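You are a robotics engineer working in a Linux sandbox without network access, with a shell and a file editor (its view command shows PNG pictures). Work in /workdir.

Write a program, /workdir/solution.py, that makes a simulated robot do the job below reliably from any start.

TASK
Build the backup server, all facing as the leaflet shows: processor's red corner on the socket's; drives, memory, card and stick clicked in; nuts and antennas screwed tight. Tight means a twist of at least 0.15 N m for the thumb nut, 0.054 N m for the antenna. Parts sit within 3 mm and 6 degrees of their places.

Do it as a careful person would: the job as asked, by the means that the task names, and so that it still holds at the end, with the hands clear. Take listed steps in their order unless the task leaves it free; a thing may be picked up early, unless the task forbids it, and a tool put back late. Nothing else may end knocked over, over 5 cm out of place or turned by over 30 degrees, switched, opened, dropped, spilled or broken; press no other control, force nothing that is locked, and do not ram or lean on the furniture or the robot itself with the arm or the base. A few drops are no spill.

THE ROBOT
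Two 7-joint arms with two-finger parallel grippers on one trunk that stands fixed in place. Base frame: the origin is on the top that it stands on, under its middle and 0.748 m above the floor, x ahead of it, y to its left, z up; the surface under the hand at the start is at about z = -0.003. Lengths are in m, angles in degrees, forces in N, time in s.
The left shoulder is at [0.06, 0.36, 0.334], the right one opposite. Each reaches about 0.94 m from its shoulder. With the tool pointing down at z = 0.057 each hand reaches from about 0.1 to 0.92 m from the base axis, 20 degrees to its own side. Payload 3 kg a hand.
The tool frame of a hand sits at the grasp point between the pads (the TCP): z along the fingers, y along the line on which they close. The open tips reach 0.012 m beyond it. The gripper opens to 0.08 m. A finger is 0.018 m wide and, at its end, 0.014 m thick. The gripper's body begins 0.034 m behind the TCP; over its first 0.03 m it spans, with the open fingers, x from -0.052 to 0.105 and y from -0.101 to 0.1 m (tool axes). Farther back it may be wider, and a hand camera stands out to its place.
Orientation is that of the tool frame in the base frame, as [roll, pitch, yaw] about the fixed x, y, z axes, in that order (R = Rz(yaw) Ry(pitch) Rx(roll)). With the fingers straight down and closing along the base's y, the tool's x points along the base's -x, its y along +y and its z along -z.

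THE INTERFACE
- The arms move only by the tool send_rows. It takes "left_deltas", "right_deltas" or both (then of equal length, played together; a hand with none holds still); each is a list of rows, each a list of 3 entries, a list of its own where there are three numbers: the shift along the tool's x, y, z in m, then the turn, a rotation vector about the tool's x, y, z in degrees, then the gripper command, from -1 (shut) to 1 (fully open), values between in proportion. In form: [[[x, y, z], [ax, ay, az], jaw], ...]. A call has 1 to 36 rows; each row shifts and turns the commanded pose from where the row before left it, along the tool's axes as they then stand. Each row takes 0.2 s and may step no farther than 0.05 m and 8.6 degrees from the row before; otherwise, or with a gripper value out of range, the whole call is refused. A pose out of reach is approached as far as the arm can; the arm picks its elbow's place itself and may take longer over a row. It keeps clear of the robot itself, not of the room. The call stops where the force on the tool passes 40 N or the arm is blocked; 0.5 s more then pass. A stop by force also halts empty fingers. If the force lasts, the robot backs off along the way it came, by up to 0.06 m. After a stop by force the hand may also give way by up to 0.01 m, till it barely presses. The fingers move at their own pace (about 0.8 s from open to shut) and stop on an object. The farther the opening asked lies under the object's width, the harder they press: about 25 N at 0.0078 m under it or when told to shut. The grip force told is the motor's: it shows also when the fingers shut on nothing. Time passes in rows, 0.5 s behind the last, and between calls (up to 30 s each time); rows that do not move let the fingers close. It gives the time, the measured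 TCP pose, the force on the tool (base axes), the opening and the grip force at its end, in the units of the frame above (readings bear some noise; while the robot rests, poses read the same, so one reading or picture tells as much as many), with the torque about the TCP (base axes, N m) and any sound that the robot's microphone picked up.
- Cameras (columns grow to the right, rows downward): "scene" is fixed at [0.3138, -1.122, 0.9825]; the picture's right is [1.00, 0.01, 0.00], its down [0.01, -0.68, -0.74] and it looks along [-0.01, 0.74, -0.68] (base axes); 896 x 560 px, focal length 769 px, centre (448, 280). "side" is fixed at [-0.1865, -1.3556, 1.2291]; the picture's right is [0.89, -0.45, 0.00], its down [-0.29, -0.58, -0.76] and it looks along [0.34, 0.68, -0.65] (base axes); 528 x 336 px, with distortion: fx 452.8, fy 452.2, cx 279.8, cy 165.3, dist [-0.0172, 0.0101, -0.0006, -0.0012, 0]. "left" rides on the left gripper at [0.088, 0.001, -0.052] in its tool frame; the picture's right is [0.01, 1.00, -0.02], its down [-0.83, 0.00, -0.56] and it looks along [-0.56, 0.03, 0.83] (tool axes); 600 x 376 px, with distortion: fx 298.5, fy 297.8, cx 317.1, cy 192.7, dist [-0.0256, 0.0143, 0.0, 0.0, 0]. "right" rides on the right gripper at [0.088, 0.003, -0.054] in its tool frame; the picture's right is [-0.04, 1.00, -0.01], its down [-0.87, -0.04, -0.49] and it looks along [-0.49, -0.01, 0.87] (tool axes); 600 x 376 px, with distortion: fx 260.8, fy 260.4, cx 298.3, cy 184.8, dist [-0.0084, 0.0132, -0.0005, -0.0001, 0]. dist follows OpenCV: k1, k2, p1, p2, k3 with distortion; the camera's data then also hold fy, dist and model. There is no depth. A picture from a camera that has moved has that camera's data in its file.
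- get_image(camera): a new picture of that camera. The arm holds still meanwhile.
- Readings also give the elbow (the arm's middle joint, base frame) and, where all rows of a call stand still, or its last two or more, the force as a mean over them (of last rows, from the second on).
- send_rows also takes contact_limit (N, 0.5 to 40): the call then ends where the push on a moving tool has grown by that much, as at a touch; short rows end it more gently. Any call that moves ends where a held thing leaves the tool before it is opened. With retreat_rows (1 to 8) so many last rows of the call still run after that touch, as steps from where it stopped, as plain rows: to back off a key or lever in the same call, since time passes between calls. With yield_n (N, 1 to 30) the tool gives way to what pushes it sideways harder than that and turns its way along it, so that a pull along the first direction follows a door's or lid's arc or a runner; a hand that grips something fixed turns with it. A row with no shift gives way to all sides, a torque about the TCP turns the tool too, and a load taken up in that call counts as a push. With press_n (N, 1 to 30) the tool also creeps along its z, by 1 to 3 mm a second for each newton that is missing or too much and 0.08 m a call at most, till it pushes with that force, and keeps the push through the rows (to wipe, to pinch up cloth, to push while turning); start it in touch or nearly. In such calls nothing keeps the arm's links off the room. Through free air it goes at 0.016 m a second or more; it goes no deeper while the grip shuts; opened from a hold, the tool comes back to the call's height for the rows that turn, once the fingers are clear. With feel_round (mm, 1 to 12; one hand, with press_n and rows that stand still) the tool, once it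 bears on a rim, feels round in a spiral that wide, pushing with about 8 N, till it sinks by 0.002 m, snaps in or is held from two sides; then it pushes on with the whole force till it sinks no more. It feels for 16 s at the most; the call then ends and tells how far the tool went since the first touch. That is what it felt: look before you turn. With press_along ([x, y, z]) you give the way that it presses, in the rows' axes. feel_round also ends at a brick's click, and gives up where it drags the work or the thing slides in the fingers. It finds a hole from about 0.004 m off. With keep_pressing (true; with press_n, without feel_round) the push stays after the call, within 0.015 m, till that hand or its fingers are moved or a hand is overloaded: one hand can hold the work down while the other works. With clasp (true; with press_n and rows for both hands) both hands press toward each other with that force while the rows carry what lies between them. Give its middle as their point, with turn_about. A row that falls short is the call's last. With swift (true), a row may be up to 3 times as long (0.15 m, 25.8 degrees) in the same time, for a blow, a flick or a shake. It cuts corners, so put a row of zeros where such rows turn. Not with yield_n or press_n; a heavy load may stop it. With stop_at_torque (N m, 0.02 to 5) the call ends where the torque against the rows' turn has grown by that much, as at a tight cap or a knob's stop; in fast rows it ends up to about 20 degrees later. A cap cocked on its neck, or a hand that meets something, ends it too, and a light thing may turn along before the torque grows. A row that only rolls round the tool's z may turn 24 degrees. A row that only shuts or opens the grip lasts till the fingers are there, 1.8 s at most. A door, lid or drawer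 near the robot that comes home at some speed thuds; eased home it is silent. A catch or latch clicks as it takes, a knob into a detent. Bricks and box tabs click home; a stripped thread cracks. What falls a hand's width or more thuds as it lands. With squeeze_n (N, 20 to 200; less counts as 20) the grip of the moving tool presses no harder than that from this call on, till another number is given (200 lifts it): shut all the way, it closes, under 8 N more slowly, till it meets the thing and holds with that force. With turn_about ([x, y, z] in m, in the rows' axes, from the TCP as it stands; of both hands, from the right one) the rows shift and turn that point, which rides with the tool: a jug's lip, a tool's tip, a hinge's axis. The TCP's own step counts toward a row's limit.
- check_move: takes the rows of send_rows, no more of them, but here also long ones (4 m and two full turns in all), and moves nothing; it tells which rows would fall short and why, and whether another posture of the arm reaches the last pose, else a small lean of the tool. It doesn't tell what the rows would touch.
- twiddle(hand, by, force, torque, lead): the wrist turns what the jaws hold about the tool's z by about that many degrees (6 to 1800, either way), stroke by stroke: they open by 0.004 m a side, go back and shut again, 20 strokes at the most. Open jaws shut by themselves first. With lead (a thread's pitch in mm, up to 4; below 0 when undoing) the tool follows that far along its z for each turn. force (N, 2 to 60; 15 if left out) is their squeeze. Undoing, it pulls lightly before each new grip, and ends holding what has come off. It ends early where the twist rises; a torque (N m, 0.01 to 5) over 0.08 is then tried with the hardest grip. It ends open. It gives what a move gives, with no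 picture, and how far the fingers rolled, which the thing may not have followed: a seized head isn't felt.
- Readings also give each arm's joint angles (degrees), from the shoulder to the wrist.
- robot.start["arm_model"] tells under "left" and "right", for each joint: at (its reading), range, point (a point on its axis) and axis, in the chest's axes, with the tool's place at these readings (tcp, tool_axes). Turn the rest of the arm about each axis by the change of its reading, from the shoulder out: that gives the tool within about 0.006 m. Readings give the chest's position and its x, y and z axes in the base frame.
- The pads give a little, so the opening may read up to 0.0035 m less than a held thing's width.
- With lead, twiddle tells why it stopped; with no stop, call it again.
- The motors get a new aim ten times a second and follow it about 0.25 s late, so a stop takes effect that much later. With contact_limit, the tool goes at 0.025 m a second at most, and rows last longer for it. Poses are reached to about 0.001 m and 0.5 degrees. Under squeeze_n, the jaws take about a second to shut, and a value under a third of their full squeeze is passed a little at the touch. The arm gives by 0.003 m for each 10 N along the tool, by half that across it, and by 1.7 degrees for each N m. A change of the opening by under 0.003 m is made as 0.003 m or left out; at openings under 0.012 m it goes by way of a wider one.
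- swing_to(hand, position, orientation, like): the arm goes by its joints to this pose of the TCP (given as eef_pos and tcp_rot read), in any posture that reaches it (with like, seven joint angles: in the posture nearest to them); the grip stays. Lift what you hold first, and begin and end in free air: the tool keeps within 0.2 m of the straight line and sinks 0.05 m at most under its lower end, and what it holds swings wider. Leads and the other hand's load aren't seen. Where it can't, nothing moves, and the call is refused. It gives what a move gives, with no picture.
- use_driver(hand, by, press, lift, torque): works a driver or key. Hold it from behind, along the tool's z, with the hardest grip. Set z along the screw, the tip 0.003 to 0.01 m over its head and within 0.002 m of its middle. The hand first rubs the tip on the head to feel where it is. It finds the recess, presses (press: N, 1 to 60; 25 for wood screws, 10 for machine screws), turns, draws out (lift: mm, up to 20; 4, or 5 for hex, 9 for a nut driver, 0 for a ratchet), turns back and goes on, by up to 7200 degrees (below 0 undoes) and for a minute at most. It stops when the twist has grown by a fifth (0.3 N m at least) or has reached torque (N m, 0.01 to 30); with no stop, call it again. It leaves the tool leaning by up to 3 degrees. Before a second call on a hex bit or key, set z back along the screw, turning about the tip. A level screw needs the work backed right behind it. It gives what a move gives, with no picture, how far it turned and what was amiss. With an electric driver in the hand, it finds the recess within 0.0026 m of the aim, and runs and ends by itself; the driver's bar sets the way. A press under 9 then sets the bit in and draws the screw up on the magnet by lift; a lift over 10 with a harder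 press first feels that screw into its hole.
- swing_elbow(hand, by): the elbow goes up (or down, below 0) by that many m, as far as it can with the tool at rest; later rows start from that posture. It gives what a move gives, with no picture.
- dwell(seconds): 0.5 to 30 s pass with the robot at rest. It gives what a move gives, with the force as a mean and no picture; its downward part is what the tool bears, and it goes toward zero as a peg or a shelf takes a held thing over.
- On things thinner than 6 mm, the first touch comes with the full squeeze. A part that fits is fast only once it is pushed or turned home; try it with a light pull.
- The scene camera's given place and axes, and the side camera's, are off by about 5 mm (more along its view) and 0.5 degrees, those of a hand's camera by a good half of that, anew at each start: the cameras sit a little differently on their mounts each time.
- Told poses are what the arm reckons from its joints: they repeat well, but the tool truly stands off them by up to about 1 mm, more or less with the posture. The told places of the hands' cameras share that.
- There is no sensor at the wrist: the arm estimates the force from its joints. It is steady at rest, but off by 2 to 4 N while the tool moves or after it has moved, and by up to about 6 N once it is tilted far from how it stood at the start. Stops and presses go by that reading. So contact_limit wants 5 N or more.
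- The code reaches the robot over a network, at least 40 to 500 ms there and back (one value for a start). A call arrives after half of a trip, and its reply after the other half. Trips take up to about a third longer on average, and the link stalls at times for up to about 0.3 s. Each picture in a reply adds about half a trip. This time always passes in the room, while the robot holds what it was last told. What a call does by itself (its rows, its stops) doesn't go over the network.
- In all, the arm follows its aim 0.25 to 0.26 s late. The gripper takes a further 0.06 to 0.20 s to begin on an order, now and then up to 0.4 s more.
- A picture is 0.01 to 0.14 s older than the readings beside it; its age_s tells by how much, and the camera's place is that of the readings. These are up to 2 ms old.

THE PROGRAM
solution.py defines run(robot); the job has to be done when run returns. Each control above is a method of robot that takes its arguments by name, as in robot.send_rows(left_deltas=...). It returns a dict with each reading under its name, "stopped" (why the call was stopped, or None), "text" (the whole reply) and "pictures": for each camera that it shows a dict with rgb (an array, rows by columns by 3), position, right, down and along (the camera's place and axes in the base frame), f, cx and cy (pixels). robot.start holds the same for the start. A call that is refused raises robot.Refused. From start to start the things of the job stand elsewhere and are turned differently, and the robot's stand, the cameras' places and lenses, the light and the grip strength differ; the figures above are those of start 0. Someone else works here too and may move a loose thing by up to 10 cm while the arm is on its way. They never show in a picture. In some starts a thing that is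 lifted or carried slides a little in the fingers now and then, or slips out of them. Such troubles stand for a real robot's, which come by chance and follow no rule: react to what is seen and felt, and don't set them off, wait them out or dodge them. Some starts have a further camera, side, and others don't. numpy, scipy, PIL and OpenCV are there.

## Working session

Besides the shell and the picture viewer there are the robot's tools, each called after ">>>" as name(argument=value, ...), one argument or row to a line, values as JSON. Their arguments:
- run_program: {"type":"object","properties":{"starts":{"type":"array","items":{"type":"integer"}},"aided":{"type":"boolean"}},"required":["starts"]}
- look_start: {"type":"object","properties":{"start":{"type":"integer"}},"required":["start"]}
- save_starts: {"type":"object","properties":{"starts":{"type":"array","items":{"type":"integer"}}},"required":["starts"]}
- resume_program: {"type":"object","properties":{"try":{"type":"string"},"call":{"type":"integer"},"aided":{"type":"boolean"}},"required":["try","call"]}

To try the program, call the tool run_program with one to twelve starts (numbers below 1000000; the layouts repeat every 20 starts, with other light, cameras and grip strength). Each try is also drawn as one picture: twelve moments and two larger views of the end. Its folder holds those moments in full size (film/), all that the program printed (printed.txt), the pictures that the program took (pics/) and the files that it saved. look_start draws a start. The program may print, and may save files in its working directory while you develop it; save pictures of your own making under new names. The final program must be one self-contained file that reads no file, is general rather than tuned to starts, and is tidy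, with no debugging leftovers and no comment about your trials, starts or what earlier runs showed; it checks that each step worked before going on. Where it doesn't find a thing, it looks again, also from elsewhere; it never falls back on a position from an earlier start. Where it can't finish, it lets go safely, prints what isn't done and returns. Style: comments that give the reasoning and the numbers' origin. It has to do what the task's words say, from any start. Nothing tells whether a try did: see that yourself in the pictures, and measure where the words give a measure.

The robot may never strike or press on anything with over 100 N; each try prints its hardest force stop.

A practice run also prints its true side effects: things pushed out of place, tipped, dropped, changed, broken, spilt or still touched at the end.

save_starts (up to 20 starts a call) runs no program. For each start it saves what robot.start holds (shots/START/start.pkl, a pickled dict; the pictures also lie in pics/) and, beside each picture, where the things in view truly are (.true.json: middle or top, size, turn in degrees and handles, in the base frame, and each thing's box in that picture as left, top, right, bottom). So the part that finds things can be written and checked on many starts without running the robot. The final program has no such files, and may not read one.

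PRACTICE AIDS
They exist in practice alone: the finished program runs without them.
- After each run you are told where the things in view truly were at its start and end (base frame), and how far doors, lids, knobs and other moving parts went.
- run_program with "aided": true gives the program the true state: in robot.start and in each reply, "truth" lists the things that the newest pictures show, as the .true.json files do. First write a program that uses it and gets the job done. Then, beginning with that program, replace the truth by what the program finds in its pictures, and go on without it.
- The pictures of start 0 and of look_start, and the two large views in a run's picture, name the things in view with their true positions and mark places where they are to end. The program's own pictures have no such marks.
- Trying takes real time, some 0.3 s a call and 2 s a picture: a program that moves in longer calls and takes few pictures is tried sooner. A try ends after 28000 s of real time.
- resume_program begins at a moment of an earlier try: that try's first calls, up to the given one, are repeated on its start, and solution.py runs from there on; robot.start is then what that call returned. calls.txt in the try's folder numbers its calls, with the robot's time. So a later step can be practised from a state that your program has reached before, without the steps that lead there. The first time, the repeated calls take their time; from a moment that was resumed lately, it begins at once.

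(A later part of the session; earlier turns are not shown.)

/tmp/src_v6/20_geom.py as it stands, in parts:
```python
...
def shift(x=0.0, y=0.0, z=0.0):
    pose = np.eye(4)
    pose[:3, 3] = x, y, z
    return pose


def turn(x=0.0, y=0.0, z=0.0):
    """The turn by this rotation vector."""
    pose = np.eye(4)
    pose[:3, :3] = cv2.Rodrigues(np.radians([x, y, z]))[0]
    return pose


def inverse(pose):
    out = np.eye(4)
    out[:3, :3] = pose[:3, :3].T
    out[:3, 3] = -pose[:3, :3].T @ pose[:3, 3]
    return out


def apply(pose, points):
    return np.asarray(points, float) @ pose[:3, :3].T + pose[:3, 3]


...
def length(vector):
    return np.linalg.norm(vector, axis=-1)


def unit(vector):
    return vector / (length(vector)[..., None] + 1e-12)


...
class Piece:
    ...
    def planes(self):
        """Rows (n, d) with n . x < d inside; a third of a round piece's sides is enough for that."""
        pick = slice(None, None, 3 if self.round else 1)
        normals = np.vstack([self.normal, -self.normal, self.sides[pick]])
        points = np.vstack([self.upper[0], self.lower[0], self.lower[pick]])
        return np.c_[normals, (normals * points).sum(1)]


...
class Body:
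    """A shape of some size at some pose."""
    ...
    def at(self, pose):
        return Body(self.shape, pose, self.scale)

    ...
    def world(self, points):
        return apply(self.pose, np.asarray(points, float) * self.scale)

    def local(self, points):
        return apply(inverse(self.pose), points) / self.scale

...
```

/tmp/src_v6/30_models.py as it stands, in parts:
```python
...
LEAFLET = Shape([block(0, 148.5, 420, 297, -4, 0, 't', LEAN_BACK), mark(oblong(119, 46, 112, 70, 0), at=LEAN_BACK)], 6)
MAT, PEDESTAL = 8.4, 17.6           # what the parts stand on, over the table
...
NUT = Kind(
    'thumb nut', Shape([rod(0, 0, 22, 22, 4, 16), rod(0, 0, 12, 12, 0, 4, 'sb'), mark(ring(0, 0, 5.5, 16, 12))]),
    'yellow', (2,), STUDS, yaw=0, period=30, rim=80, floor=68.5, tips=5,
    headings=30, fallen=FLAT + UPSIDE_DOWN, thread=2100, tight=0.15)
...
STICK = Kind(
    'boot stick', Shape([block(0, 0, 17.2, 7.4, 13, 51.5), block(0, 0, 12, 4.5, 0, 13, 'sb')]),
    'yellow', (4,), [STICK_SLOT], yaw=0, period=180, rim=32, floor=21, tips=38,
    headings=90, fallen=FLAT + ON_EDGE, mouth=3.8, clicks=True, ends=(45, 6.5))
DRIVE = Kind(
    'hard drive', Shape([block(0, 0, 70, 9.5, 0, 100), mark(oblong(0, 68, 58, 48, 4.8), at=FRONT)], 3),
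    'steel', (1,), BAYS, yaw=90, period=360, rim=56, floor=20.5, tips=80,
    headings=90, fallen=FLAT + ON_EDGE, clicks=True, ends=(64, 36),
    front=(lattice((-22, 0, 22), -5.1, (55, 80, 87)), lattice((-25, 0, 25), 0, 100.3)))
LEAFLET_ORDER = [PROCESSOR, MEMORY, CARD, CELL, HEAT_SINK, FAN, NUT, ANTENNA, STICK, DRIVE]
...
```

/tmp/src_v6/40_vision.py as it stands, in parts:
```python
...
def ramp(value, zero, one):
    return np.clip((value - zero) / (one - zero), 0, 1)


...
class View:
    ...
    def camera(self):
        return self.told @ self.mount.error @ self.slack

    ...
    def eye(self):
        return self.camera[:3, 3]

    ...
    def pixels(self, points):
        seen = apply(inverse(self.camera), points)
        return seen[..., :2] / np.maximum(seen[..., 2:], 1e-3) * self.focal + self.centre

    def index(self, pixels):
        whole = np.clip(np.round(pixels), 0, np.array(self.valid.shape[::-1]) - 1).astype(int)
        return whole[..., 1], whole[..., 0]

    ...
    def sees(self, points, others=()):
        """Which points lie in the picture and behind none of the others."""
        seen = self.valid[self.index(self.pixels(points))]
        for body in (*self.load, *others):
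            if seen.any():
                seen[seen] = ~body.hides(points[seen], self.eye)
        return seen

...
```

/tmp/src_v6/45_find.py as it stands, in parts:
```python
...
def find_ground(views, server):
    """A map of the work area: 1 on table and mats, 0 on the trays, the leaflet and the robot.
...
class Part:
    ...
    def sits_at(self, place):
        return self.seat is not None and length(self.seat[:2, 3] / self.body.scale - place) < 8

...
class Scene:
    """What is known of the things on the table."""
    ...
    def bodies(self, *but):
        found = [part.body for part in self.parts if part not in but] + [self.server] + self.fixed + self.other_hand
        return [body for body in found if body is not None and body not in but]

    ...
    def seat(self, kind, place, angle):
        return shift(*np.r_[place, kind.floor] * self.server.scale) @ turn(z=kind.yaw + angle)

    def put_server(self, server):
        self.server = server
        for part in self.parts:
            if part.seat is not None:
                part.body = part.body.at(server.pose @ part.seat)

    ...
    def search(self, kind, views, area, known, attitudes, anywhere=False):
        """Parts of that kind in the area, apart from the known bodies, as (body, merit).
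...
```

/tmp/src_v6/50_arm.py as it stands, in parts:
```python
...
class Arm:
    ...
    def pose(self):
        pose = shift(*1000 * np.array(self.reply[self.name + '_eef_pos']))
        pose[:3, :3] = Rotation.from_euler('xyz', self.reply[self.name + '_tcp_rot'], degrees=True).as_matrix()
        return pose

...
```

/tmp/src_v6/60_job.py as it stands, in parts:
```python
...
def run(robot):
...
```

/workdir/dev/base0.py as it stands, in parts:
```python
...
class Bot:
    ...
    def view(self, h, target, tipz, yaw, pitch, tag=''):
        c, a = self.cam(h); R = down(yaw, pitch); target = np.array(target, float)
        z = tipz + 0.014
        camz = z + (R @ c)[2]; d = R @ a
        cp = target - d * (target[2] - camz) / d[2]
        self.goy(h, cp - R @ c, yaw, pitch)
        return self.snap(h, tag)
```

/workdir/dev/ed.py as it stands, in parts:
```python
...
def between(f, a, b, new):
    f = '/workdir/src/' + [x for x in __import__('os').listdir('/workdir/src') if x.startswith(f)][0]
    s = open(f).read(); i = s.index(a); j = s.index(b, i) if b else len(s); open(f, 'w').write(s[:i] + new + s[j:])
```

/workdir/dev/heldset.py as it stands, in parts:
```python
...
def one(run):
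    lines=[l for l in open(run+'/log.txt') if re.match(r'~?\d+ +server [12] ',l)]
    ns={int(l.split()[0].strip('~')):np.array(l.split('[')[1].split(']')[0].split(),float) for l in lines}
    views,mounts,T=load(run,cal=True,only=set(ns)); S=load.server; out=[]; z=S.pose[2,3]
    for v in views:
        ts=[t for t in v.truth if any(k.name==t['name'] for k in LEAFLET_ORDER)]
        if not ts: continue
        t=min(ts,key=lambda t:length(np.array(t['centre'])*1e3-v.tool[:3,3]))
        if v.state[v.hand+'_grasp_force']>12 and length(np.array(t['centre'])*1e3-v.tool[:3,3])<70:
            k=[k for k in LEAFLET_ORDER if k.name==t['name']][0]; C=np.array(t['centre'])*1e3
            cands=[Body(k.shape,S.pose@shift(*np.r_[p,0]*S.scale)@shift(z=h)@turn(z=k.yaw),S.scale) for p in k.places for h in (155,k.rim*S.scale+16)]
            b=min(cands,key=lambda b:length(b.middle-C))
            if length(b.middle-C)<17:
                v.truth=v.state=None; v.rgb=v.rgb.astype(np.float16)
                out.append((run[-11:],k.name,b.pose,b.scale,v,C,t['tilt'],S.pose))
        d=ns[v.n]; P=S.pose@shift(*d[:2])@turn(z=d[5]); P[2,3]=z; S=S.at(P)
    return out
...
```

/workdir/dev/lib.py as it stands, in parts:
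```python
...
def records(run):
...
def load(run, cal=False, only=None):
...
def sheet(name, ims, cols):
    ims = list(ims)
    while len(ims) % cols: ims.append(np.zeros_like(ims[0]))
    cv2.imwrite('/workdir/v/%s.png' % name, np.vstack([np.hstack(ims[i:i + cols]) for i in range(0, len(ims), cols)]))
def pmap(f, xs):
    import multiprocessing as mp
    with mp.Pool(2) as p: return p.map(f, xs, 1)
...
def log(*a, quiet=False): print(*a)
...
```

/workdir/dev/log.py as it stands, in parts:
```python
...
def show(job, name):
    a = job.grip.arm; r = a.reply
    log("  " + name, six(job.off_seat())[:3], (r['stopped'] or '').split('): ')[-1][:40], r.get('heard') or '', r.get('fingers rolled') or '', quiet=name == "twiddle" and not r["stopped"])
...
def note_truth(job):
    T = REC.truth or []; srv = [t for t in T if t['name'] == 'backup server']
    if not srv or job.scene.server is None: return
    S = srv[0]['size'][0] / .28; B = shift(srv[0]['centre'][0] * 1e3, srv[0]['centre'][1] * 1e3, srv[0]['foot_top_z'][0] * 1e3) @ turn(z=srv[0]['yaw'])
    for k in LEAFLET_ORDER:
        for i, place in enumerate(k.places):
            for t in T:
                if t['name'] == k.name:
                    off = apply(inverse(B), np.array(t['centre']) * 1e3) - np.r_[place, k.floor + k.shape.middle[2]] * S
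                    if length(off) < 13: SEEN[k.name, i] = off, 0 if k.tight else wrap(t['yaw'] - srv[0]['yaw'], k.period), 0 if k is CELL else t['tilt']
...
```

```bash
cd /workdir && cat src/20_geom.py; cat dev/lib.py dev/casev.py dev/dropset.py dev/dropv.py dev/dr.py dev/ed.py dev/l.sh
```

```text
# ---------------------------------------------------------------------------------------------
# Poses (4 x 4, millimetres and degrees) and shapes
# ---------------------------------------------------------------------------------------------

UP = np.array([0.0, 0.0, 1.0])


def shift(x=0.0, y=0.0, z=0.0):
    pose = np.eye(4)
    pose[:3, 3] = x, y, z
    return pose


def turn(x=0.0, y=0.0, z=0.0):
    """The turn by this rotation vector."""
    pose = np.eye(4)
    pose[:3, :3] = cv2.Rodrigues(np.radians([x, y, z]))[0]
    return pose


def inverse(pose):
    out = np.eye(4)
    out[:3, :3] = pose[:3, :3].T
    out[:3, 3] = -pose[:3, :3].T @ pose[:3, 3]
    return out


def apply(pose, points):
    return np.asarray(points, float) @ pose[:3, :3].T + pose[:3, 3]


def rotvec(pose):
    return Rotation.from_matrix(pose[:3, :3]).as_rotvec(degrees=True)


def nudged(pose, step, about):
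    """The pose shifted by step[:3] and turned by step[3:6] round a point, in the outer axes."""
    return shift(*(about + step[:3])) @ turn(*step[3:6]) @ shift(*-about) @ pose


def apart(one, other):
    """The distance and the angle between two poses."""
    step = inverse(one) @ other
    return np.array([length(step[:3, 3]), length(rotvec(step))])


def yaw_of(pose):
    return np.degrees(np.arctan2(pose[1, 0], pose[0, 0]))


def lean_of(pose):
    return np.degrees(np.arccos(np.clip(pose[2, 2], -1, 1)))


def wrap(angle, period=360.0):
    return (angle + period / 2) % period - period / 2


def length(vector):
    return np.linalg.norm(vector, axis=-1)


def unit(vector):
    return vector / (length(vector)[..., None] + 1e-12)


def oblong(x, y, dx, dy, z):
    return np.array([[x + a * dx / 2, y + b * dy / 2, z] for a, b in ((-1, -1), (1, -1), (1, 1), (-1, 1))])


def ring(x, y, diameter, z, corners=24):
    angle = np.arange(corners) * 2 * np.pi / corners
    return np.c_[x + diameter / 2 * np.cos(angle), y + diameter / 2 * np.sin(angle), np.full(corners, z)]


class Piece:
    """A convex prism between two loops, or (without the lower loop) a flat mark on a face.

    `edges` names those that show well in a picture: t(op), s(ides), b(ottom).
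    """

    def __init__(self, lower, upper, edges='tsb', at=np.eye(4)):
        self.upper = apply(at, upper)
        self.lower = None if lower is None else apply(at, lower)
        self.edges = edges
        self.normal = at[:3, 2]
        self.round = len(upper) > 8
        if lower is not None:
            self.sides = unit(np.cross(np.roll(self.lower, -1, 0) - self.lower, self.upper - self.lower))

    def lines(self):
        """Each edge as (start, end, normal of one face, of the other, whether it is a crease)."""
        count = len(self.upper)
        for i in range(count):
            j = (i + 1) % count
            side = self.normal if self.lower is None else self.sides[i]
            if 't' in self.edges:
                yield self.upper[i], self.upper[j], self.normal, side, True
            if self.lower is not None and 'b' in self.edges:
                yield self.lower[i], self.lower[j], -self.normal, side, True
            if self.lower is not None and 's' in self.edges:
                yield self.lower[i], self.upper[i], self.sides[i - 1], side, not self.round

    def frame(self):
        """Points at most 6 mm apart on all edges: two convex pieces cannot meet between them."""
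        lower, upper = (loop[::3 if self.round else 1] for loop in (self.lower, self.upper))
        ends = zip(np.vstack([lower, upper, lower]), np.vstack([np.roll(lower, 1, 0), np.roll(upper, 1, 0), upper]))
        return np.vstack([np.linspace(a, b, int(length(b - a) / 6) + 1, endpoint=False) for a, b in ends])

    def planes(self):
        """Rows (n, d) with n . x < d inside; a third of a round piece's sides is enough for that."""
        pick = slice(None, None, 3 if self.round else 1)
        normals = np.vstack([self.normal, -self.normal, self.sides[pick]])
        points = np.vstack([self.upper[0], self.lower[0], self.lower[pick]])
        return np.c_[normals, (normals * points).sum(1)]


def block(x, y, dx, dy, z0, z1, *more, **named):
    return Piece(oblong(x, y, dx, dy, z0), oblong(x, y, dx, dy, z1), *more, **named)


def rod(x, y, d0, d1, z0, z1, *more, **named):
    return Piece(ring(x, y, d0, z0), ring(x, y, d1, z1), *more, **named)


def mark(loop, *more, **named):
    return Piece(None, loop, *more, **named)


class Shape:
    """Pieces, with points along their edges to look for in pictures."""

    def __init__(self, pieces, spacing=2.0):
        self.pieces = pieces
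        rows = []
        for a, b, one, other, crease in (line for piece in pieces for line in piece.lines()):
            count = max(1, round(length(b - a) / spacing))
            for part in (np.arange(count) + 1) / (count + 1):
                rows.append(np.r_[a + (b - a) * part, unit(b - a), one, other, crease, length(b - a) / count])
        rows = np.array(rows).reshape(-1, 14)
        self.points, self.along, self.one, self.other = (rows[:, i:i + 3] for i in (0, 3, 6, 9))
        self.crease, self.share = rows[:, 12] > 0, rows[:, 13]
        planes = [piece.planes() for piece in pieces if piece.lower is not None]
        self.planes = np.vstack(planes)
        self.first = np.cumsum([0] + [len(p) for p in planes[:-1]])
        self.corners = np.vstack([loop for p in pieces if p.lower is not None for loop in (p.lower, p.upper)])
        self.frame = np.vstack([piece.frame() for piece in pieces if piece.lower is not None])
        self.low, self.high = self.corners.min(0), self.corners.max(0)
        self.middle, self.radius = (self.low + self.high) / 2, length(self.high - self.low) / 2

    def distance(self, points):
        """How far each point is outside; beside an edge it is somewhat farther than that."""
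        outside = points @ self.planes[:, :3].T - self.planes[:, 3]
        return np.maximum.reduceat(outside, self.first, axis=-1).min(-1)

    def hides(self, points, eye):
        """Whether a piece lies between each point and the eye (all in the shape's frame)."""
        outside = points @ self.planes[:, :3].T - self.planes[:, 3]
        closing = outside - (self.planes[:, :3] @ eye - self.planes[:, 3])
        crossing = outside / np.where(np.abs(closing) < 1e-9, 1e-9, closing)
        enters = np.maximum.reduceat(np.where(closing > -1e-9, crossing, 0), self.first, axis=1)
        leaves = np.minimum.reduceat(np.where(closing > -1e-9, 1, crossing), self.first, axis=1)
        return (np.maximum(enters, 0) < np.minimum(leaves, 1)).any(1)


class Body:
    """A shape of some size at some pose."""

    def __init__(self, shape, pose, scale=1.0):
        self.shape, self.pose, self.scale = shape, pose, scale

    def at(self, pose):
        return Body(self.shape, pose, self.scale)

    def spun(self, angle, axis=UP):
        """The body turned round its middle."""
        return self.at(nudged(self.pose, np.r_[0, 0, 0, angle * axis], self.middle))

    def world(self, points):
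        return apply(self.pose, np.asarray(points, float) * self.scale)

    def local(self, points):
        return apply(inverse(self.pose), points) / self.scale

    @property
    def middle(self):
        return self.world(self.shape.middle)

    @property
    def corners(self):
        return self.world(self.shape.corners)

    @property
    def bottom(self):
        return self.corners[:, 2].min()

    def hides(self, points, eye):
        return self.shape.hides(self.local(points), self.local(eye))

    def distance(self, points):
        return self.shape.distance(self.local(points)) * self.scale

    def gap(self, other):
        """The free room between two bodies; beyond 30 mm only roughly."""
        rough = length(self.middle - other.middle) - self.shape.radius * self.scale - other.shape.radius * other.scale
        if rough > 30:
            return rough
        return min(a.distance(b.world(b.shape.frame)).min() for a, b in ((self, other), (other, self)))
import glob, pickle, sys, time, os
os.environ['OPENBLAS_NUM_THREADS']='1'
for f in sorted(glob.glob('/workdir/src/*.py')): exec(compile(open(f).read(), f, 'exec'))
cv2.setNumThreads(1)
np.set_printoptions(precision=2, suppress=True, linewidth=200)
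def records(run):
    f = open(run + '/rec.pk', 'rb'); out = []
    while True:
        try: out.append(pickle.load(f))
        except Exception: break
    files = [p for p in sorted(glob.glob(run + '/pics/*.png'), key=lambda p: int(p.split('/')[-1].split('_')[0])) if not p.split('/')[-1].startswith('000')]; k = 0
    for name, kw, rep in out:
        if isinstance(rep, dict):
            for c, p in rep['pictures'].items():
                if name == 'start': p['file'] = run + '/pics/000_%s.png' % c
                elif k < len(files): p['file'] = files[k]; assert c in files[k], (c, files[k]); k += 1
    return out
def load(run, cal=False, only=None):
    mounts = {'left': Mount(), 'right': Mount()}; views = []; truth = {}
    if cal:
        P, S, M = pickle.load(open(run + '/cal.pk', 'rb'))[:3]; load.server = Body(SERVER, P, S)
        for h in M: mounts[h].error = M[h]
    for n, (name, kw, rep) in enumerate(r for r in records(run) if isinstance(r[2], dict)):
        if not isinstance(rep, dict): continue
        if 'left_eef_pos' in rep: st = rep
        for t in rep.get('truth') or []:
            if 'centre' in t and not any(k[0] == t['name'] and length(np.subtract(k[1], t['centre'])) < .004 for k in truth): truth[t['name'], tuple(t['centre'])] = t
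        for h, p in rep['pictures'].items():
            if h in mounts and 'file' in p and (only is None or n in only or len(mounts[h].readings) < 12):
                T = shift(*np.array(st[h + '_eef_pos']) * 1000); T[:3, :3] = Rotation.from_euler('xyz', st[h + '_tcp_rot'], degrees=True).as_matrix()
                v = View({**p, 'rgb': cv2.imread(p['file'])[:, :, ::-1]}, mounts[h], T, st[h + '_gripper_width'] * 1000); v.hand = h; v.file = p['file']; v.truth = rep.get('truth'); v.state = st; v.n = n; views.append(v)
    return [v for v in views if only is None or v.n in only], mounts, list(truth.values())
def survey_run(s): return [r for r in glob.glob('/workdir/runs/00[789]_start%d' % s)][0]
def draw(view, bodies, sc=2, crop=None, others=(), gamma=0.6):
    im = cv2.resize((255 * (view.rgb[:, :, ::-1] / 255) ** gamma).astype(np.uint8), None, fx=sc, fy=sc, interpolation=cv2.INTER_CUBIC)
    for b in bodies:
        for u in view.pixels(b.world(b.shape.points[view.outline(b, [o for o in list(bodies) + list(others) if o is not b])])):
            cv2.circle(im, tuple(np.round(((u + 0.5) * sc - 0.5) * 16).astype(int).tolist()), 10, (255, 0, 255), -1, cv2.LINE_AA, 4)
    if crop: im = cv2.getRectSubPix(im, crop, tuple(np.clip(np.round(view.pixels(bodies[0].middle) * sc), 0, np.array(im.shape[1::-1]) - 1)))
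    return np.ascontiguousarray(im[::-1, ::-1])
def sheet(name, ims, cols):
    ims = list(ims)
    while len(ims) % cols: ims.append(np.zeros_like(ims[0]))
    cv2.imwrite('/workdir/v/%s.png' % name, np.vstack([np.hstack(ims[i:i + cols]) for i in range(0, len(ims), cols)]))
def pmap(f, xs):
    import multiprocessing as mp
    with mp.Pool(2) as p: return p.map(f, xs, 1)
def true_parts(T, S):
    out = []
    for t in T:
        for k in LEAFLET_ORDER:
            if k.name == t['name'] and t['tilt'] < 20:
                out.append((k, Body(k.shape, shift(t['centre'][0] * 1e3, t['centre'][1] * 1e3, t['foot_top_z'][0] * 1e3) @ turn(z=t['yaw'] + k.yaw), S)))
    return out
def six(T): return np.r_[T[:3, 3], rotvec(T)].round(1)
def log(*a, quiet=False): print(*a)
def true_error(*a): return ''
exec(open('/workdir/dev/lib.py').read())
# run:call:name[:x,y]  -> the nearest picture up to that call of the fallen thing of that name
ims=[]
for a in sys.argv[2:]:
    r,n,nm,*at=a.split(':'); run=glob.glob('/workdir/runs/%s_start%s'%(sys.argv[1],r))[0]; n=int(n)
    views,_,_=load(run,cal=True,only=range(n-25,n+1)); ts=[t for v in views[-3:] for t in v.truth if nm in t['name']]
    t=min(ts,key=lambda t:length(np.array(t['centre'][:2])*1e3-(np.array(at[0].split(','),float) if at else views[-1].tool[:2,3]))); P=np.array(t['centre'])*1e3
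    v=min(views,key=lambda v:length(v.eye-P)+.5*length((v.pixels(P)-v.centre)/[1.5,1])+900*(not v.sees(P[None])[0])+200*(length(v.eye-P)<150)); z=length(v.eye-P)/v.focal[0]*1.5
    im=cv2.resize((255*(v.rgb[:,:,::-1]/255)**.6).astype(np.uint8),None,fx=z,fy=z,interpolation=cv2.INTER_CUBIC)
    im=np.ascontiguousarray(cv2.getRectSubPix(im,(240,240),tuple(v.pixels(P)*z))[::-1,::-1]); cv2.putText(im,a,(3,14),0,.5,(0,0,255)); ims.append(im)
sheet('a',ims,6)
exec(open('/workdir/dev/lib.py').read())
import re
# one entry for each first search after a part has left the hand: (run, call of the drop, kind, calls of the pictures, truth)
def one(run):
    L=[(int(m.group(1)),m.group(2)) for l in open(run+'/log.txt',errors='replace') for m in [re.match(r'~?(\d+) +(.*)',l)] if m]
    R=[r for r in records(run)]; out=[]
    R=[r for r in R if isinstance(r[2],dict)]
    for i,(n,t) in enumerate(L):
        if t.startswith('TROUBLE') and 'left the tool' in t:
            nm=[x[1] for x in L[:i] if x[1].startswith('==')][-1]; nm=[k.name for k in LEAFLET_ORDER if k.name in nm][0]
            if L[i-1][1].startswith('DROP'): nm=[k.name for k in LEAFLET_ORDER if k.name in L[i-1][1]][0]
            nxt=[x for x in L[i+1:] if x[1].startswith('found '+nm) or x[1].startswith('DROP') or x[1].startswith('entered')]
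            if not nxt or not nxt[0][1].startswith('found'): continue
            m=nxt[0][0]; pics=[c for c in range(m-21,m+1) if R[c][0]=='get_image' and c>n][-6:]
            T=[]
            for c in pics[::-1]+list(range(pics[0],0,-1))[:0]:
                for x in R[c][2].get('truth') or []:
                    if 'centre' in x and not any(y['name']==x['name'] and length(np.subtract(y['centre'],x['centre']))<.004 for y in T): T.append(x)
            kw=R[n][1]; h=kw.get('hand') or ('left' if 'left_deltas' in kw else 'right'); P=np.array(R[n][2][h+'_eef_pos'])*1e3
            old=[x for c in range(max(n-25,1),n-1) for x in R[c][2].get('truth') or [] if x['name']==nm and length(np.array(x['centre'])*1e3-np.array(R[c][2].get(h+'_eef_pos',[9,9,9]))*1e3)>0]
            cnt=lambda x:sum(length(np.subtract(y['centre'],x['centre']))<.003 and abs(y['tilt']-x['tilt'])<3 for c in range(n-3,n-1) for y in R[c][2].get('truth') or [] if y['name']==nm)
            c=sorted([x for x in T if x['name']==nm],key=lambda x:(cnt(x)>0,length(np.array(x['centre'][:2])*1e3-P[:2])))
            out.append(dict(run=run,n=n,name=nm,pics=pics,T=T,true=c[0] if c and not cnt(c[0]) else None,P=P,line=nxt[0][1]))
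    return out
D=sum(pmap(one,sorted(sum([glob.glob('/workdir/runs/%s_*'%a) for a in sys.argv[1:]],[]))),[])
pickle.dump(D,open('/workdir/v/drops.pk','wb'))
for i,d in enumerate(D):
    e=re.search(r"'\[(.*?)\] y",d['line']); ok=e and sum(float(x)**2 for x in e.group(1).split())<25
    if not ok: print(i,d['run'][-3:],d['n'],d['name'].split()[-1],d['P'].round(),d['true'] and ((np.array(d['true']['centre'])*1e3).round(),d['true']['tilt']))
print(len(D))
exec(open('/workdir/dev/lib.py').read())
D=pickle.load(open('/workdir/v/drops.pk','rb')); ims=[]
for i in map(int,sys.argv[1:]):
    d=D[i]; views,_,_=load(d['run'],cal=True,only=d['pics']); P=np.array(d['true']['centre'])*1e3
    v=min(views,key=lambda v:length((v.pixels(P)-v.centre)/[1.5,1])+300*(not v.sees(P[None])[0])); z=length(v.eye-P)/v.focal[0]*1.35
    im=cv2.resize((255*(v.rgb[:,:,::-1]/255)**.7).astype(np.uint8),None,fx=z,fy=z,interpolation=cv2.INTER_CUBIC)
    im=np.ascontiguousarray(cv2.getRectSubPix(im,(240,240),tuple(v.pixels(P)*z))[::-1,::-1]); cv2.putText(im,'%d %s'%(i,d['name'].split()[-1]),(3,14),0,.5,(0,0,255)); ims.append(im)
sheet('a',ims,6)
import sys,re
for run in sys.argv[1:]:
    print(run); cur=None; out=[]
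    for l in open('/workdir/runs/%s/log.txt'%run,errors='replace'):
        m=re.match(r'~?(\d+) +(.*)',l)
        if not m: continue
        n,t=m.groups(); w=t.split()
        if t.startswith('DROP'): out.append([n+' '+t[5:t.index('[')].split()[-1]+':'])
        elif not out: continue
        elif t.startswith('TROUBLE') and '(test)' not in t: out[-1].append(n+'!'+' '.join(t.split('): ')[-1].replace('TROUBLE ','').split(';')[0].split()[:6][-2:]))
        elif t.startswith('found'):
            e=re.search(r"'\[(.*?)\] y(\S+) t(\d+)",t); sc=[x for x in w if re.match(r'0\.\d+$',x)][0]
            out[-1].append('f'+sc[1:]+('' if not e else ('X' if sum(float(x)**2 for x in e.group(1).split())>100 else 't'+e.group(3))))
        elif t.startswith('offered'): out[-1].append('HO')
        elif t.startswith('entered'): out[-1].append('in')
        elif t.startswith('GIVEN'): out[-1].append('GIVEUP')
        elif t.startswith('MOVED'): out[-1].append('M')
    for o in out:
        r=[]
        for x in o:
            k=x.split('!')[-1]
            if r and r[-1][0].split('!')[-1]==k: r[-1][1]+=1
            else: r.append([x,1])
        print('  ',' '.join(x+('*%d'%c if c>1 else '') for x,c in r)[:230])
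def sub(f, a, b, n=1):
    f = '/workdir/' + (f if '/' in f else 'src/' + [x for x in __import__('os').listdir('/workdir/src') if x.startswith(f)][0])
    s = open(f).read(); assert s.count(a) >= 1, (f, a); assert n == 0 or s.count(a) == 1, ('many', a); open(f, 'w').write(s.replace(a, b))
def between(f, a, b, new):
    f = '/workdir/src/' + [x for x in __import__('os').listdir('/workdir/src') if x.startswith(f)][0]
    s = open(f).read(); i = s.index(a); j = s.index(b, i) if b else len(s); open(f, 'w').write(s[:i] + new + s[j:])
#!/bin/bash
# RUN a b [width]
sed 's/np.float64//g;s/array//g;s/  */ /g;s/\[ /[/g;s/ \]/]/g' /workdir/runs/$1/log.txt | awk -v a=$2 -v b=$3 '{n=$1; sub("~","",n)} n+0>=a && n+0<=b' | grep -v "^~.* \(server\|option\|twiddle\)" | cut -c1-${4:-150}
```

```bash
cd /workdir && for a in "035_start120 1150 1175" "035_start122 600 625" "035_start137 1290 1310" "035_start122 820 840" "035_start127 695 715" "035_start134 740 760" "035_start124 625 645"; do echo "# $a"; bash dev/l.sh $a 130 | uniq | head -6; done
```

```text
# 035_start120 1150 1175
1166 found thumb nut 0.34 0 (([0.53, 0.37]), ([306.1, -104.1, 29.8, -85.3, -158.5, 0.]), '[-1.8 1. -3.4] y0 t45')
1166 TROUBLE no hand gets at it
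1167 == thumb nut [306. -104. 22.] 2292s
1167 TROUBLE no hand gets at it
1168 == thumb nut [306. -104. 22.] 2307s
1168 TROUBLE no hand gets at it
# 035_start122 600 625
619 found thumb nut 0.59 0 (([0.54, 0.65]), ([254.9, 53.6, 16.3, -0. , -0. , 103.1]), '[-0.6 0. 0.1] y0 t4')
619 TROUBLE no hand gets at it
620 == thumb nut [475. 151. 6.] 1019s
# 035_start137 1290 1310
1305 found thumb nut 0.43 0 (([0.51, 0.48]), ([343.2, -74.8, 19. , 49.4, 4.1, 5.5]), '[-0. -1. -0.3] y0 t47')
1305 TROUBLE no hand gets at it
1306 == thumb nut [344. -81. 24.] 2352s
1306 TROUBLE no hand gets at it
1307 == thumb nut [344. -81. 24.] 2366s
1307 TROUBLE no hand gets at it
# 035_start122 820 840
820 pre 0.6 [148.2 -344.7 45.8] y0 t0
~822 width 7.8 8.5 32.4 [1.2 -0.7 -2.9]
825 held 0.61 0.62 [0.1 0.1 -0.5 -0.5 0.2 0.] [20.6 61. -101.9] y0 t0
827 held 0.62 0.61 [-0.3 -0.3 -0.1 -0.6 0.2 0.] [20.3 60.8 -0.4] y0 t0
~829 entered 1 [-0.1 0.7 -4.8]
832 pushed 3 ((3.5), -1) ((3.5), 2) ((3.5), 5) [1.6 -1.4] [-0.1 0.1 3.5 0.2 -0. 0.] 
# 035_start127 695 715
704 pushed 12 ((1.8), 18) ((1.6), 19) ((0.1), 17) [0.2 -2.] [-0.2 0. 0.1 0.1 -0.1 0.1] snap
707 == memory module [413. 73. 1.] 1361s
~709 untwist 190 [-63. -26. 124. 152. 76. 5. -18.] [38. -32. 6. 151. -11. 45. 42.]
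709 TROUBLE no hand gets at it
710 == memory module [413. 73. 1.] 1386s
710 TROUBLE no hand gets at it
# 035_start134 740 760
745 pushed 20 ((-0.7), 34) ((-0.7), 34) ((-0.8), 33) [-0.2 3.5] [1.6 0.1 -0.8 0.2 -2.5 0.] 
~754 seated [0.1 0.4 -1.] 0.4 0.48 true [-0.1 -0.4 0.3] y0 t180
754 == memory module [203. -37. 74.] 1422s
754 TROUBLE no hand gets at it
757 == memory module [203. -37. 74.] 1444s
757 TROUBLE no hand gets at it
# 035_start124 625 645
626 pick (40, (0.2)) left w 50 lean 15 [0. 10.5 -0.2 58.1 -58.1 75.7]
632 located 2 [0.7 -0.8 0.1 -0. -0.4 0.] 0.46 0.4 90 [160.4 -15.7 -324.6] y177 t90 [0.0, 0.0]
635 pre 0.46 [160.4 -15.7 -324.6] y177 t90
637 width 43.6 50.0 31.2 [-6.3 -5.5 2.4]
637 TROUBLE the fingers did not close on it
640 == network card [314. 82. 18.] 1168s
```

```bash
cd /workdir && sed -n 1,258p src/50_arm.py | grep -v '^\s*$' | awk '/def feel_to|def set_jaws|def hand|def effort|def viewpoint|def tool_pose/{p=1} p{print} /^    def |^def /{if(!/def feel_to|def set_jaws|def hand|def effort|def viewpoint|def tool_pose/)p=0}' | head -120
```

```text
def tool_pose(place, heading=0.0, pitch=0.0):
    """Fingers down. At heading 0 the camera is on the robot's side; a pitch below 0 lifts it."""
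    return shift(*place) @ turn(z=heading) @ turn(y=180 - pitch)
def heading_of(pose):
    def feel_to(self, pose, step, limit):
        """Go straight towards the pose till the push has grown by the limit (N). True at a touch."""
        way = unit((pose - self.aim)[:3, 3])
        stopped = self.follow([pose], step, free=False, contact_limit=limit)
        if stopped and 'the force on the tool' not in stopped:      # a hard touch may pass 40 N for a moment
            raise Trouble(stopped)
        if stopped and 'as was asked' in stopped:                   # the commanded pose stays on the line
            self.aim, self.trust = shift(*way * (way @ (self.pose - pose)[:3, 3])) @ pose, 1
        return bool(stopped)
    def lean_on(self, pose):
    def set_jaws(self, opening):
        self.opening = min(opening, WIDEST)
        self.follow([self.aim], free=False)
    def polar(self, pose):
    def effort(self, pose):
        """A cost that grows towards the limits of elbow and last joint."""
        if self.stretch(pose) > FULL_STRETCH:
            return np.inf
        distance, twist = length(self.wrist(pose)), abs(self.twist(pose))
        return (2 * length(self.strain(pose)) + 3 * max(0, 285 - distance)
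                + 0.02 * distance + 0.03 * twist + 2 * max(0, twist - 130))
    def eased(self, pose, part=1.0):
    def hand(self, pose, opening):
        return [Body(PALM, pose), Body(CAMERA, pose @ self.mount.pose)] + fingers(pose, opening)
    def look(self):
    def viewpoint(self, target, distance, heading, slant):
        """The tool's pose whose camera looks at the target, `slant` degrees off straight down."""
        camera = self.mount.pose
        pose = tool_pose((0, 0, 0), heading, slant - np.degrees(np.arctan2(-camera[0, 2], camera[2, 2])))
        return shift(*target - apply(pose @ camera, [0, 0, distance])) @ pose
```

```bash
cd /workdir && cat > dev/casev.py <<'EOF'
exec(open('/workdir/dev/lib.py').read())
import re
# run:call -> the nearest picture up to that call of the place logged by the last '==' line (or the last found line)
ims=[]
for a in sys.argv[2:]:
    r,n,*at=a.split(':'); run=glob.glob('/workdir/runs/%s_start%s'%(sys.argv[1],r))[0]; n=int(n)
    if at: P=np.array(at[0].split(','),float); nm=''
    else:
        L=[m for l in open(run+'/log.txt',errors='replace') for m in [re.match(r'(\d+) == (.*?) \[(.*?)\]',l)] if m and int(m.group(1))>=n]; P=np.array(L[0].group(3).split(),float); nm=L[0].group(2)
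    views,_,_=load(run,cal=True,only=range(n-25,n+1))
    v=min(views,key=lambda v:length(v.eye-P)+.5*length((v.pixels(P)-v.centre)/[1.5,1])+900*(not v.sees(P[None])[0])+200*(length(v.eye-P)<130)+2*(n-v.n)); z=length(v.eye-P)/v.focal[0]*1.5
    im=cv2.resize((255*(v.rgb[:,:,::-1]/255)**.6).astype(np.uint8),None,fx=z,fy=z,interpolation=cv2.INTER_CUBIC)
    im=np.ascontiguousarray(cv2.getRectSubPix(im,(240,240),tuple(v.pixels(P)*z))[::-1,::-1]); cv2.putText(im,a[:9]+' '+nm[-7:],(3,14),0,.5,(0,0,255)); ims.append(im)
sheet('a',ims,6)
EOF
python3 dev/casev.py 035 120:1166 122:619:255,54,22 137:1305 127:709 134:754 124:640 120:1265 124:1423 120:595 122:343 124:229 137:805; python3 dev/dr.py 035_start122 | head -30
```

```text
035_start122
   156 module: in
   227 module:
   284 card: f.56t72 in 343!get round HO in
   426 cell: f.53t54 in
   497 sink: f.77t0 in*2
   589 nut: f.59t4 619!at it
   640 nut: f.61t0 in 695!at it*9 GIVEUP
   747 antenna: f.51X 769!at it
   790 antenna: f.71X in 836!at it*9 GIVEUP 866!tool passed
   870 stick: f.61t90 HO in 987!not home 1006!close on f.61t13 in
   1083 drive: f.48t90 HO in
   1174 drive: f.57t90 1233!to its HO 1264!way round HO in*2
```

View /workdir/v/a.png

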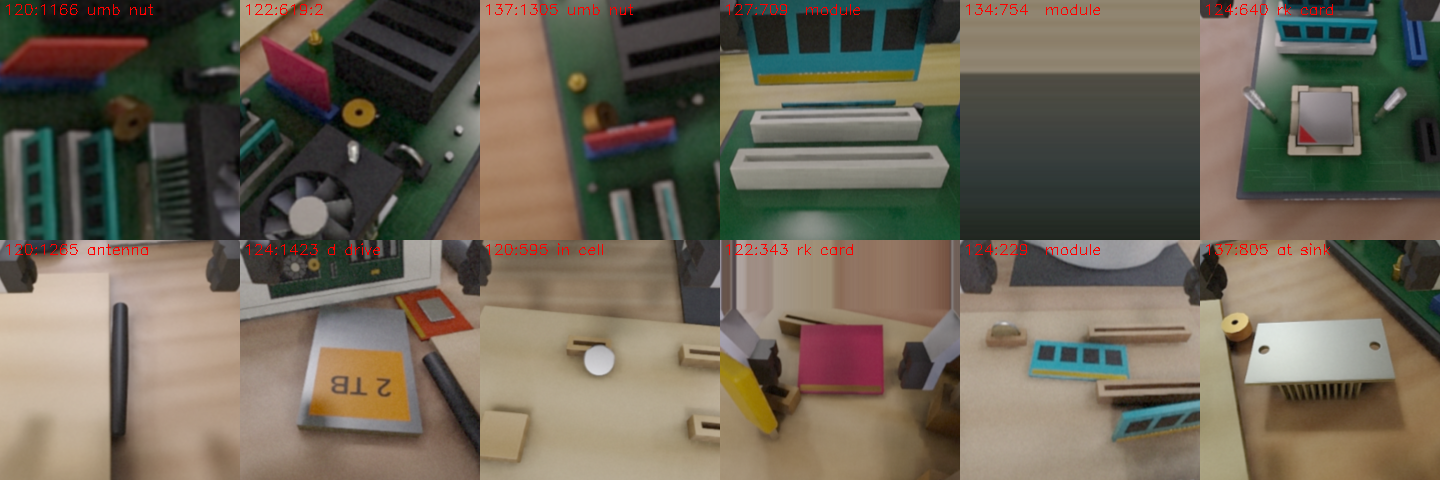

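```bash
cd /workdir && ls runs | cut -c1-3 | uniq -c | tail -14 | tr '\n' ' '; cat > /tmp/rd.py <<'EOF'
exec(open('/workdir/dev/lib.py').read())
import re
def one(run):
    if not os.path.exists(run+'/log.txt') or not os.path.exists(run+'/cal.pk'): return []
    L=[(int(m.group(1)),m.group(2)) for l in open(run+'/log.txt',errors='replace') for m in [re.match(r'~?(\d+) +(.*)',l)] if m]
    ev=[i for i,(n,t) in enumerate(L) if t.startswith('TROUBLE') and 'left the tool' in t and 'test' not in t]
    if not ev: return []
    R=[r for r in records(run) if isinstance(r[2],dict)]; out=[]; SP=pickle.load(open(run+'/cal.pk','rb'))[0]
    for i in ev:
        n,t=L[i]; e=[x[1] for x in L[:i] if x[1].startswith('==')][-1]; nm=[k.name for k in LEAFLET_ORDER if k.name in e][0]
        m=re.search(r'\[(.*?)\]',e); P0=np.array(m.group(1).split(),float) if m else np.zeros(3)
        kw=R[n][1]; h=kw.get('hand') or ('left' if 'left_deltas' in kw else 'right'); P=np.array(R[n][2][h+'_eef_pos'])*1e3
        nxt=[x[1].split()[0]+(':'+' '.join(x[1].split()[-2:]) if x[1].startswith('TROUBLE') else ':'+(re.findall(r't\d+',x[1]) or [''])[-1] if x[1].startswith('found') else '') for x in L[i+1:] if x[1].split()[0] in('found','TROUBLE','entered','GIVEN','offered')]
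        k=nxt.index('entered')+1 if 'entered' in nxt else 9
        q=apply(inverse(SP),P); out.append('%s %d %s z%d d%d %s %s'%(run[-11:].replace('start',''),n,nm.split()[-1],P[2],length((P-P0)[:2]),'SRV' if abs(q[0])<160 and abs(q[1])<105 else '',' '.join(nxt[:min(k,5)])))
    return out
for l in sum(pmap(one,sorted(glob.glob('/workdir/runs/0[23]*'))),[]): print(l)
EOF
python3 /tmp/rd.py
```

```text
      1 021       1 022       1 023       1 024       1 025       1 026       8 027       1 028       1 029       1 030       1 031       1 032       8 033       8 035 020_59 303 sink z124 d0  found:t0 TROUBLE:commanded pose found:t15 entered
020_59 339 sink z174 d366  found:t15 entered
027_72 120 processor z168 d291 SRV found:t3 TROUBLE:at it TROUBLE:at it TROUBLE:at it TROUBLE:at it
027_72 295 sink z131 d0  found:t0 TROUBLE:pose i found:t0 entered
027_72 331 sink z137 d626  found:t0 entered
027_76 308 fan z23 d1  found:t0 entered
027_76 1014 drive z190 d1  found:t4 TROUBLE:in doubt entered
027_79 291 cell z40 d0  found:t81 TROUBLE:pose i found:t73 TROUBLE:it was TROUBLE:fell short
027_79 329 cell z93 d289 SRV found:t73 TROUBLE:it was TROUBLE:fell short TROUBLE:commanded pose found:t76
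027_79 422 cell z70 d0 SRV found:t76 TROUBLE:on it found:t76 TROUBLE:met something GIVEN
033_83 828 stick z152 d251 SRV TROUBLE:commanded pose found:t0 entered
033_83 880 drive z113 d1  found:t0 entered
033_88 164 processor z129 d1 SRV TROUBLE:on it found: found:t0 found: found:t0
033_95 121 processor z47 d141 SRV TROUBLE:on it found: found: TROUBLE:be seen found:
033_95 953 module z61 d370 SRV TROUBLE:on it found:t90 found: TROUBLE:its seat offered
033_95 1219 fan z168 d16  found:t0 found: entered
033_95 1711 drive z311 d231 SRV found:t90 found: offered entered
35_120 270 module z224 d544 SRV found:t121 offered entered
35_120 377 module z54 d0  found:t0 TROUBLE:tool (test) entered
35_120 980 nut z96 d0  found:t0 TROUBLE:tool (test) found:t0 entered
35_134 1398 antenna z240 d374 SRV found: found:t85 found:t85 TROUBLE:was moved entered
```

```bash
cd /workdir && cat > /tmp/e.py <<'EOF'
exec(open('/workdir/dev/ed.py').read())
between('20','    def hides(self, points, eye):\n        """Whether a piece','\n\nclass Body','''    def cover(self, points, eye):
        """For each point, the share of its way to the eye after which the last piece is left behind: 0 if it shows."""
        outside = points @ self.planes[:, :3].T - self.planes[:, 3]
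        closing = outside - (self.planes[:, :3] @ eye - self.planes[:, 3])
        crossing = outside / np.where(np.abs(closing) < 1e-9, 1e-9, closing)
        enters = np.maximum.reduceat(np.where(closing > -1e-9, crossing, 0), self.first, axis=1)
        leaves = np.minimum.reduceat(np.where(closing > -1e-9, 1, crossing), self.first, axis=1).clip(0, 1)
        return (leaves * (enters < leaves)).max(1)

    def hides(self, points, eye):
        return self.cover(points, eye) > 0
''')
EOF
python3 /tmp/e.py; cat > dev/fal.py <<'EOF'
class Backdrop:
    """For every second pixel of a picture: its colour, and the point of table or server that it should show."""

    def __init__(self, view, server, others):
        self.view = view
        self.colour = np.log((cv2.blur(view.rgb, (3, 3))[::2, ::2] + 12) / np.float32(view.mount.white + 12))
        pixels = 2.0 * np.indices(self.colour.shape[:2])[::-1].reshape(2, -1).T
        rays = unit(np.c_[(pixels - view.centre) / view.focal, np.ones(len(pixels))]) @ view.camera[:3, :3].T
        reach = (server.pose[2, 3] + MAT / 2 - view.eye[2]) / np.minimum(rays[:, 2], -0.05)
        known, ground = view.valid[::2, ::2].flatten(), view.eye + reach[:, None] * rays
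        share = np.zeros(len(rays))
        for body in (server, *others):
            near = length(np.cross(rays, body.middle - view.eye)) < body.shape.radius * body.scale
            cover = body.shape.cover(np.float32(body.local(ground[near])), body.local(view.eye))
            known[near] &= (cover <= share[near]) | (body is server)
            share[near] = np.maximum(share[near], cover)
        size = self.colour.shape[:2]
        self.points = np.float32(ground + share[:, None] * (view.eye - ground)).reshape(*size, 3)
        self.known, self.on_server = known.reshape(size), (known & (share > 0)).reshape(size)
        self.server = server

    def index(self, points):
        rows, columns = self.view.index(self.view.pixels(points))
        return rows // 2, columns // 2

    def news(self, firsts):
        """For each pixel: 1 if none of the first pictures has its colour there, -1 if one has, 0 if none tells."""
        points, colour = self.points[self.known], self.colour[self.known]
        points = np.where(self.on_server[self.known, None], firsts[0].server.world(self.server.local(points)), points)
        least = np.full(len(points), np.inf)
        for first in firsts:
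            at = first.index(points)
            seen = np.flatnonzero(first.known[at] & (length(first.points[at] - points) < 8))
            change = colour[seen] - first.colour[at][seen]
            light = change.mean(1)
            least[seen] = np.minimum(least[seen], np.hypot(length(change - light[:, None]) / CH, light / LI))
        news = np.zeros(self.known.shape, np.float32)
        news[self.known] = np.isfinite(least) * (2 * ramp(least, 0.5, 1.5) - 1)
        return news
CH, LI = 0.12, 0.5
EOF
cat > dev/dcase.py <<'EOF'
import re
D=pickle.load(open('/workdir/v/drops.pk','rb'))
def runinfo(run):
    L=[(int(m.group(1)),m.group(2)) for l in open(run+'/log.txt',errors='replace') for m in [re.match(r'~?(\d+) +(.*)',l)] if m]
    return L,[n for n,t in L if t.startswith('server [')][0]
def body_of(t,S):
    k=[k for k in LEAFLET_ORDER if k.name in t][0]; m=re.findall(r'array\(\[(.*?)\]\)',t)
    if len(m)<2: return k,None
    p=np.array(m[1].replace(',',' ').split(),float); return k,Body(k.shape,shift(*p[:3])@turn(*p[3:]),S)
def case(i):
    """scene (with the parts as they stood), the six views, the lost part"""
    d=D[i]; run=d['run']; L,n0=runinfo(run)
    views,mounts,_=load(run,cal=True,only=list(range(1,n0+1))+d['pics']); W=pickle.load(open(run+'/cal.pk','rb'))[3]
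    R=[r for r in records(run) if isinstance(r[2],dict)]
    for h in W: mounts[h].white=W[h]
    first=[v for v in views if v.n<=n0 and R[v.n][0]=='get_image']; now=[v for v in views if v.n>n0]; S=load.server.scale
    sc=Scene([np.array([60,360,334.]),np.array([60,-360,334.])]); sc.server=sc.first_server=load.server; sc.table=load.server.pose[2,3]
    p=np.array(re.findall(r'\[(.*?)\]',[t for n,t in L if t.startswith('server [')][0])[1].split(),float); sc.fixed.append(Body(LEAFLET,shift(*p[:3])@turn(*p[3:])))
    F=[body_of(t,S) for n,t in L if n==n0 and t.startswith('found')]
    for part,(k,b) in zip(sc.parts,F): part.body=b
    sc.first_views,sc.first_found=first,[b for k,b in F if b]; sc.ground=find_ground(first[:18],sc.server)
    T=[t for t in d['T'] if t['name']=='backup server']; T0=[t for v in first for t in v.truth if t['name']=='backup server'][0]
    if T: sc.server=sc.server.at(shift(*(np.array(T[0]['centre'][:2])-T0['centre'][:2])*1e3)@sc.server.pose@turn(z=T[0]['yaw']-T0['yaw']))
    cur=None
    for n,t in L:
        if n>d['n'] or n==d['n'] and t.startswith('TROUBLE'): break
        if t.startswith('==') and '[' in t:
            k=body_of(t,S)[0]; P=np.array(re.search(r'\[(.*?)\]',t).group(1).split(),float)
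            c=[p for p in sc.parts if p.kind is k and p.body and p.seat is None and length(p.body.middle-P)<12]
            if c: cur=c[0]
            elif cur is None or cur.kind is not k: cur=([p for p in sc.parts if p.kind is k and p.seat is None]+[cur])[0]
        if t.startswith('entered') and cur and cur.body and cur.seat is None:
            k=cur.kind; pl=[q for q in k.places if not any(p.kind is k and p.sits_at(q) for p in sc.parts)]
            pl=pl[::-1] if k is NUT or k is DRIVE and not any(p.kind is STICK and p.seat is not None for p in sc.parts) else pl
            cur.seat=sc.seat(k,pl[0],0); sc.put_server(sc.server)
    k=[k for k in LEAFLET_ORDER if k.name==d['name']][0]
    if cur.kind is not k: cur=[p for p in sc.parts if p.kind is k][0]
    cur.body=cur.seat=None; cur.last_seen=d['P']
    return sc,now,cur
EOF
cat > /tmp/nv.py <<'EOF'
exec(open('/workdir/dev/lib.py').read()); exec(open('/workdir/dev/dcase.py').read()); exec(open('/workdir/dev/fal.py').read())
def one(i):
    sc,now,part=case(i); d=D[i]; P=np.array(d['true']['centre'])*1e3; t=time.time()
    firsts=[Backdrop(v,sc.first_server,sc.first_found+sc.fixed) for v in sc.first_views]; t1=time.time()
    v=min(now,key=lambda v:length((v.pixels(P)-v.centre)/[1.5,1])+300*(not v.sees(P[None])[0]))
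    b=Backdrop(v,sc.server,sc.bodies(sc.server)); n=b.news(firsts); print(len(firsts),round(t1-t,1),round(time.time()-t1,1))
    a=np.uint8(255*(v.rgb[::2,::2,::-1]/255)**.7); m=np.uint8(127+127*np.dstack([n]*3)); cv2.circle(m,tuple(np.int32(v.pixels(P)/2).tolist()),2,(0,0,255),-1)
    return np.vstack([a[::-1,::-1],m[::-1,::-1]])
sheet('a',pmap(one,list(map(int,sys.argv[1:]))),4)
EOF
python3 - <<'EOF'
import pickle,numpy as np
D=pickle.load(open('/workdir/v/drops.pk','rb'))
print(' | '.join('%d %s %s'%(i,d['name'].split()[-1][:4],d['true'] and 't%d z%d'%(d['true']['tilt'],d['true']['centre'][2]*1e3)) for i,d in enumerate(D) if i in (1,6,7,14,17,30,32,36,38,39,41,47,49,58,60,68,69,72,74,77,79,89)))
print(D[14]['true'])
EOF
python3 /tmp/nv.py 7 14 17 30 36 41 49 68
```

```text
1 proc t0 z24 | 6 modu t69 z12 | 7 modu t121 z6 | 14 nut t45 z25 | 17 driv t85 z15 | 30 card t90 z2 | 32 fan t90 z40 | 36 driv t90 z4 | 38 proc t176 z17 | 39 modu t90 z15 | 41 driv t113 z20 | 47 driv t47 z42 | 49 modu t90 z19 | 58 driv t31 z53 | 60 driv t14 z107 | 68 driv t51 z66 | 69 driv t93 z17 | 72 modu t90 z118 | 74 card t90 z13 | 77 ante t85 z27 | 79 proc t171 z25 | 89 driv t6 z90
{'name': 'thumb nut', 'centre': [0.308, -0.105, 0.025], 'size': [0.022, 0.022, 0.016], 'yaw': -52.0, 'tilt': 45, 'foot_top_z': [0.008, 0.042]}
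30 2.4 0.2
30 2.1 0.2
30 2.3 0.2
30 2.5 0.2
30 2.4 0.2
30 2.5 0.2
30 2.7 0.2
30 2.4 0.2
```

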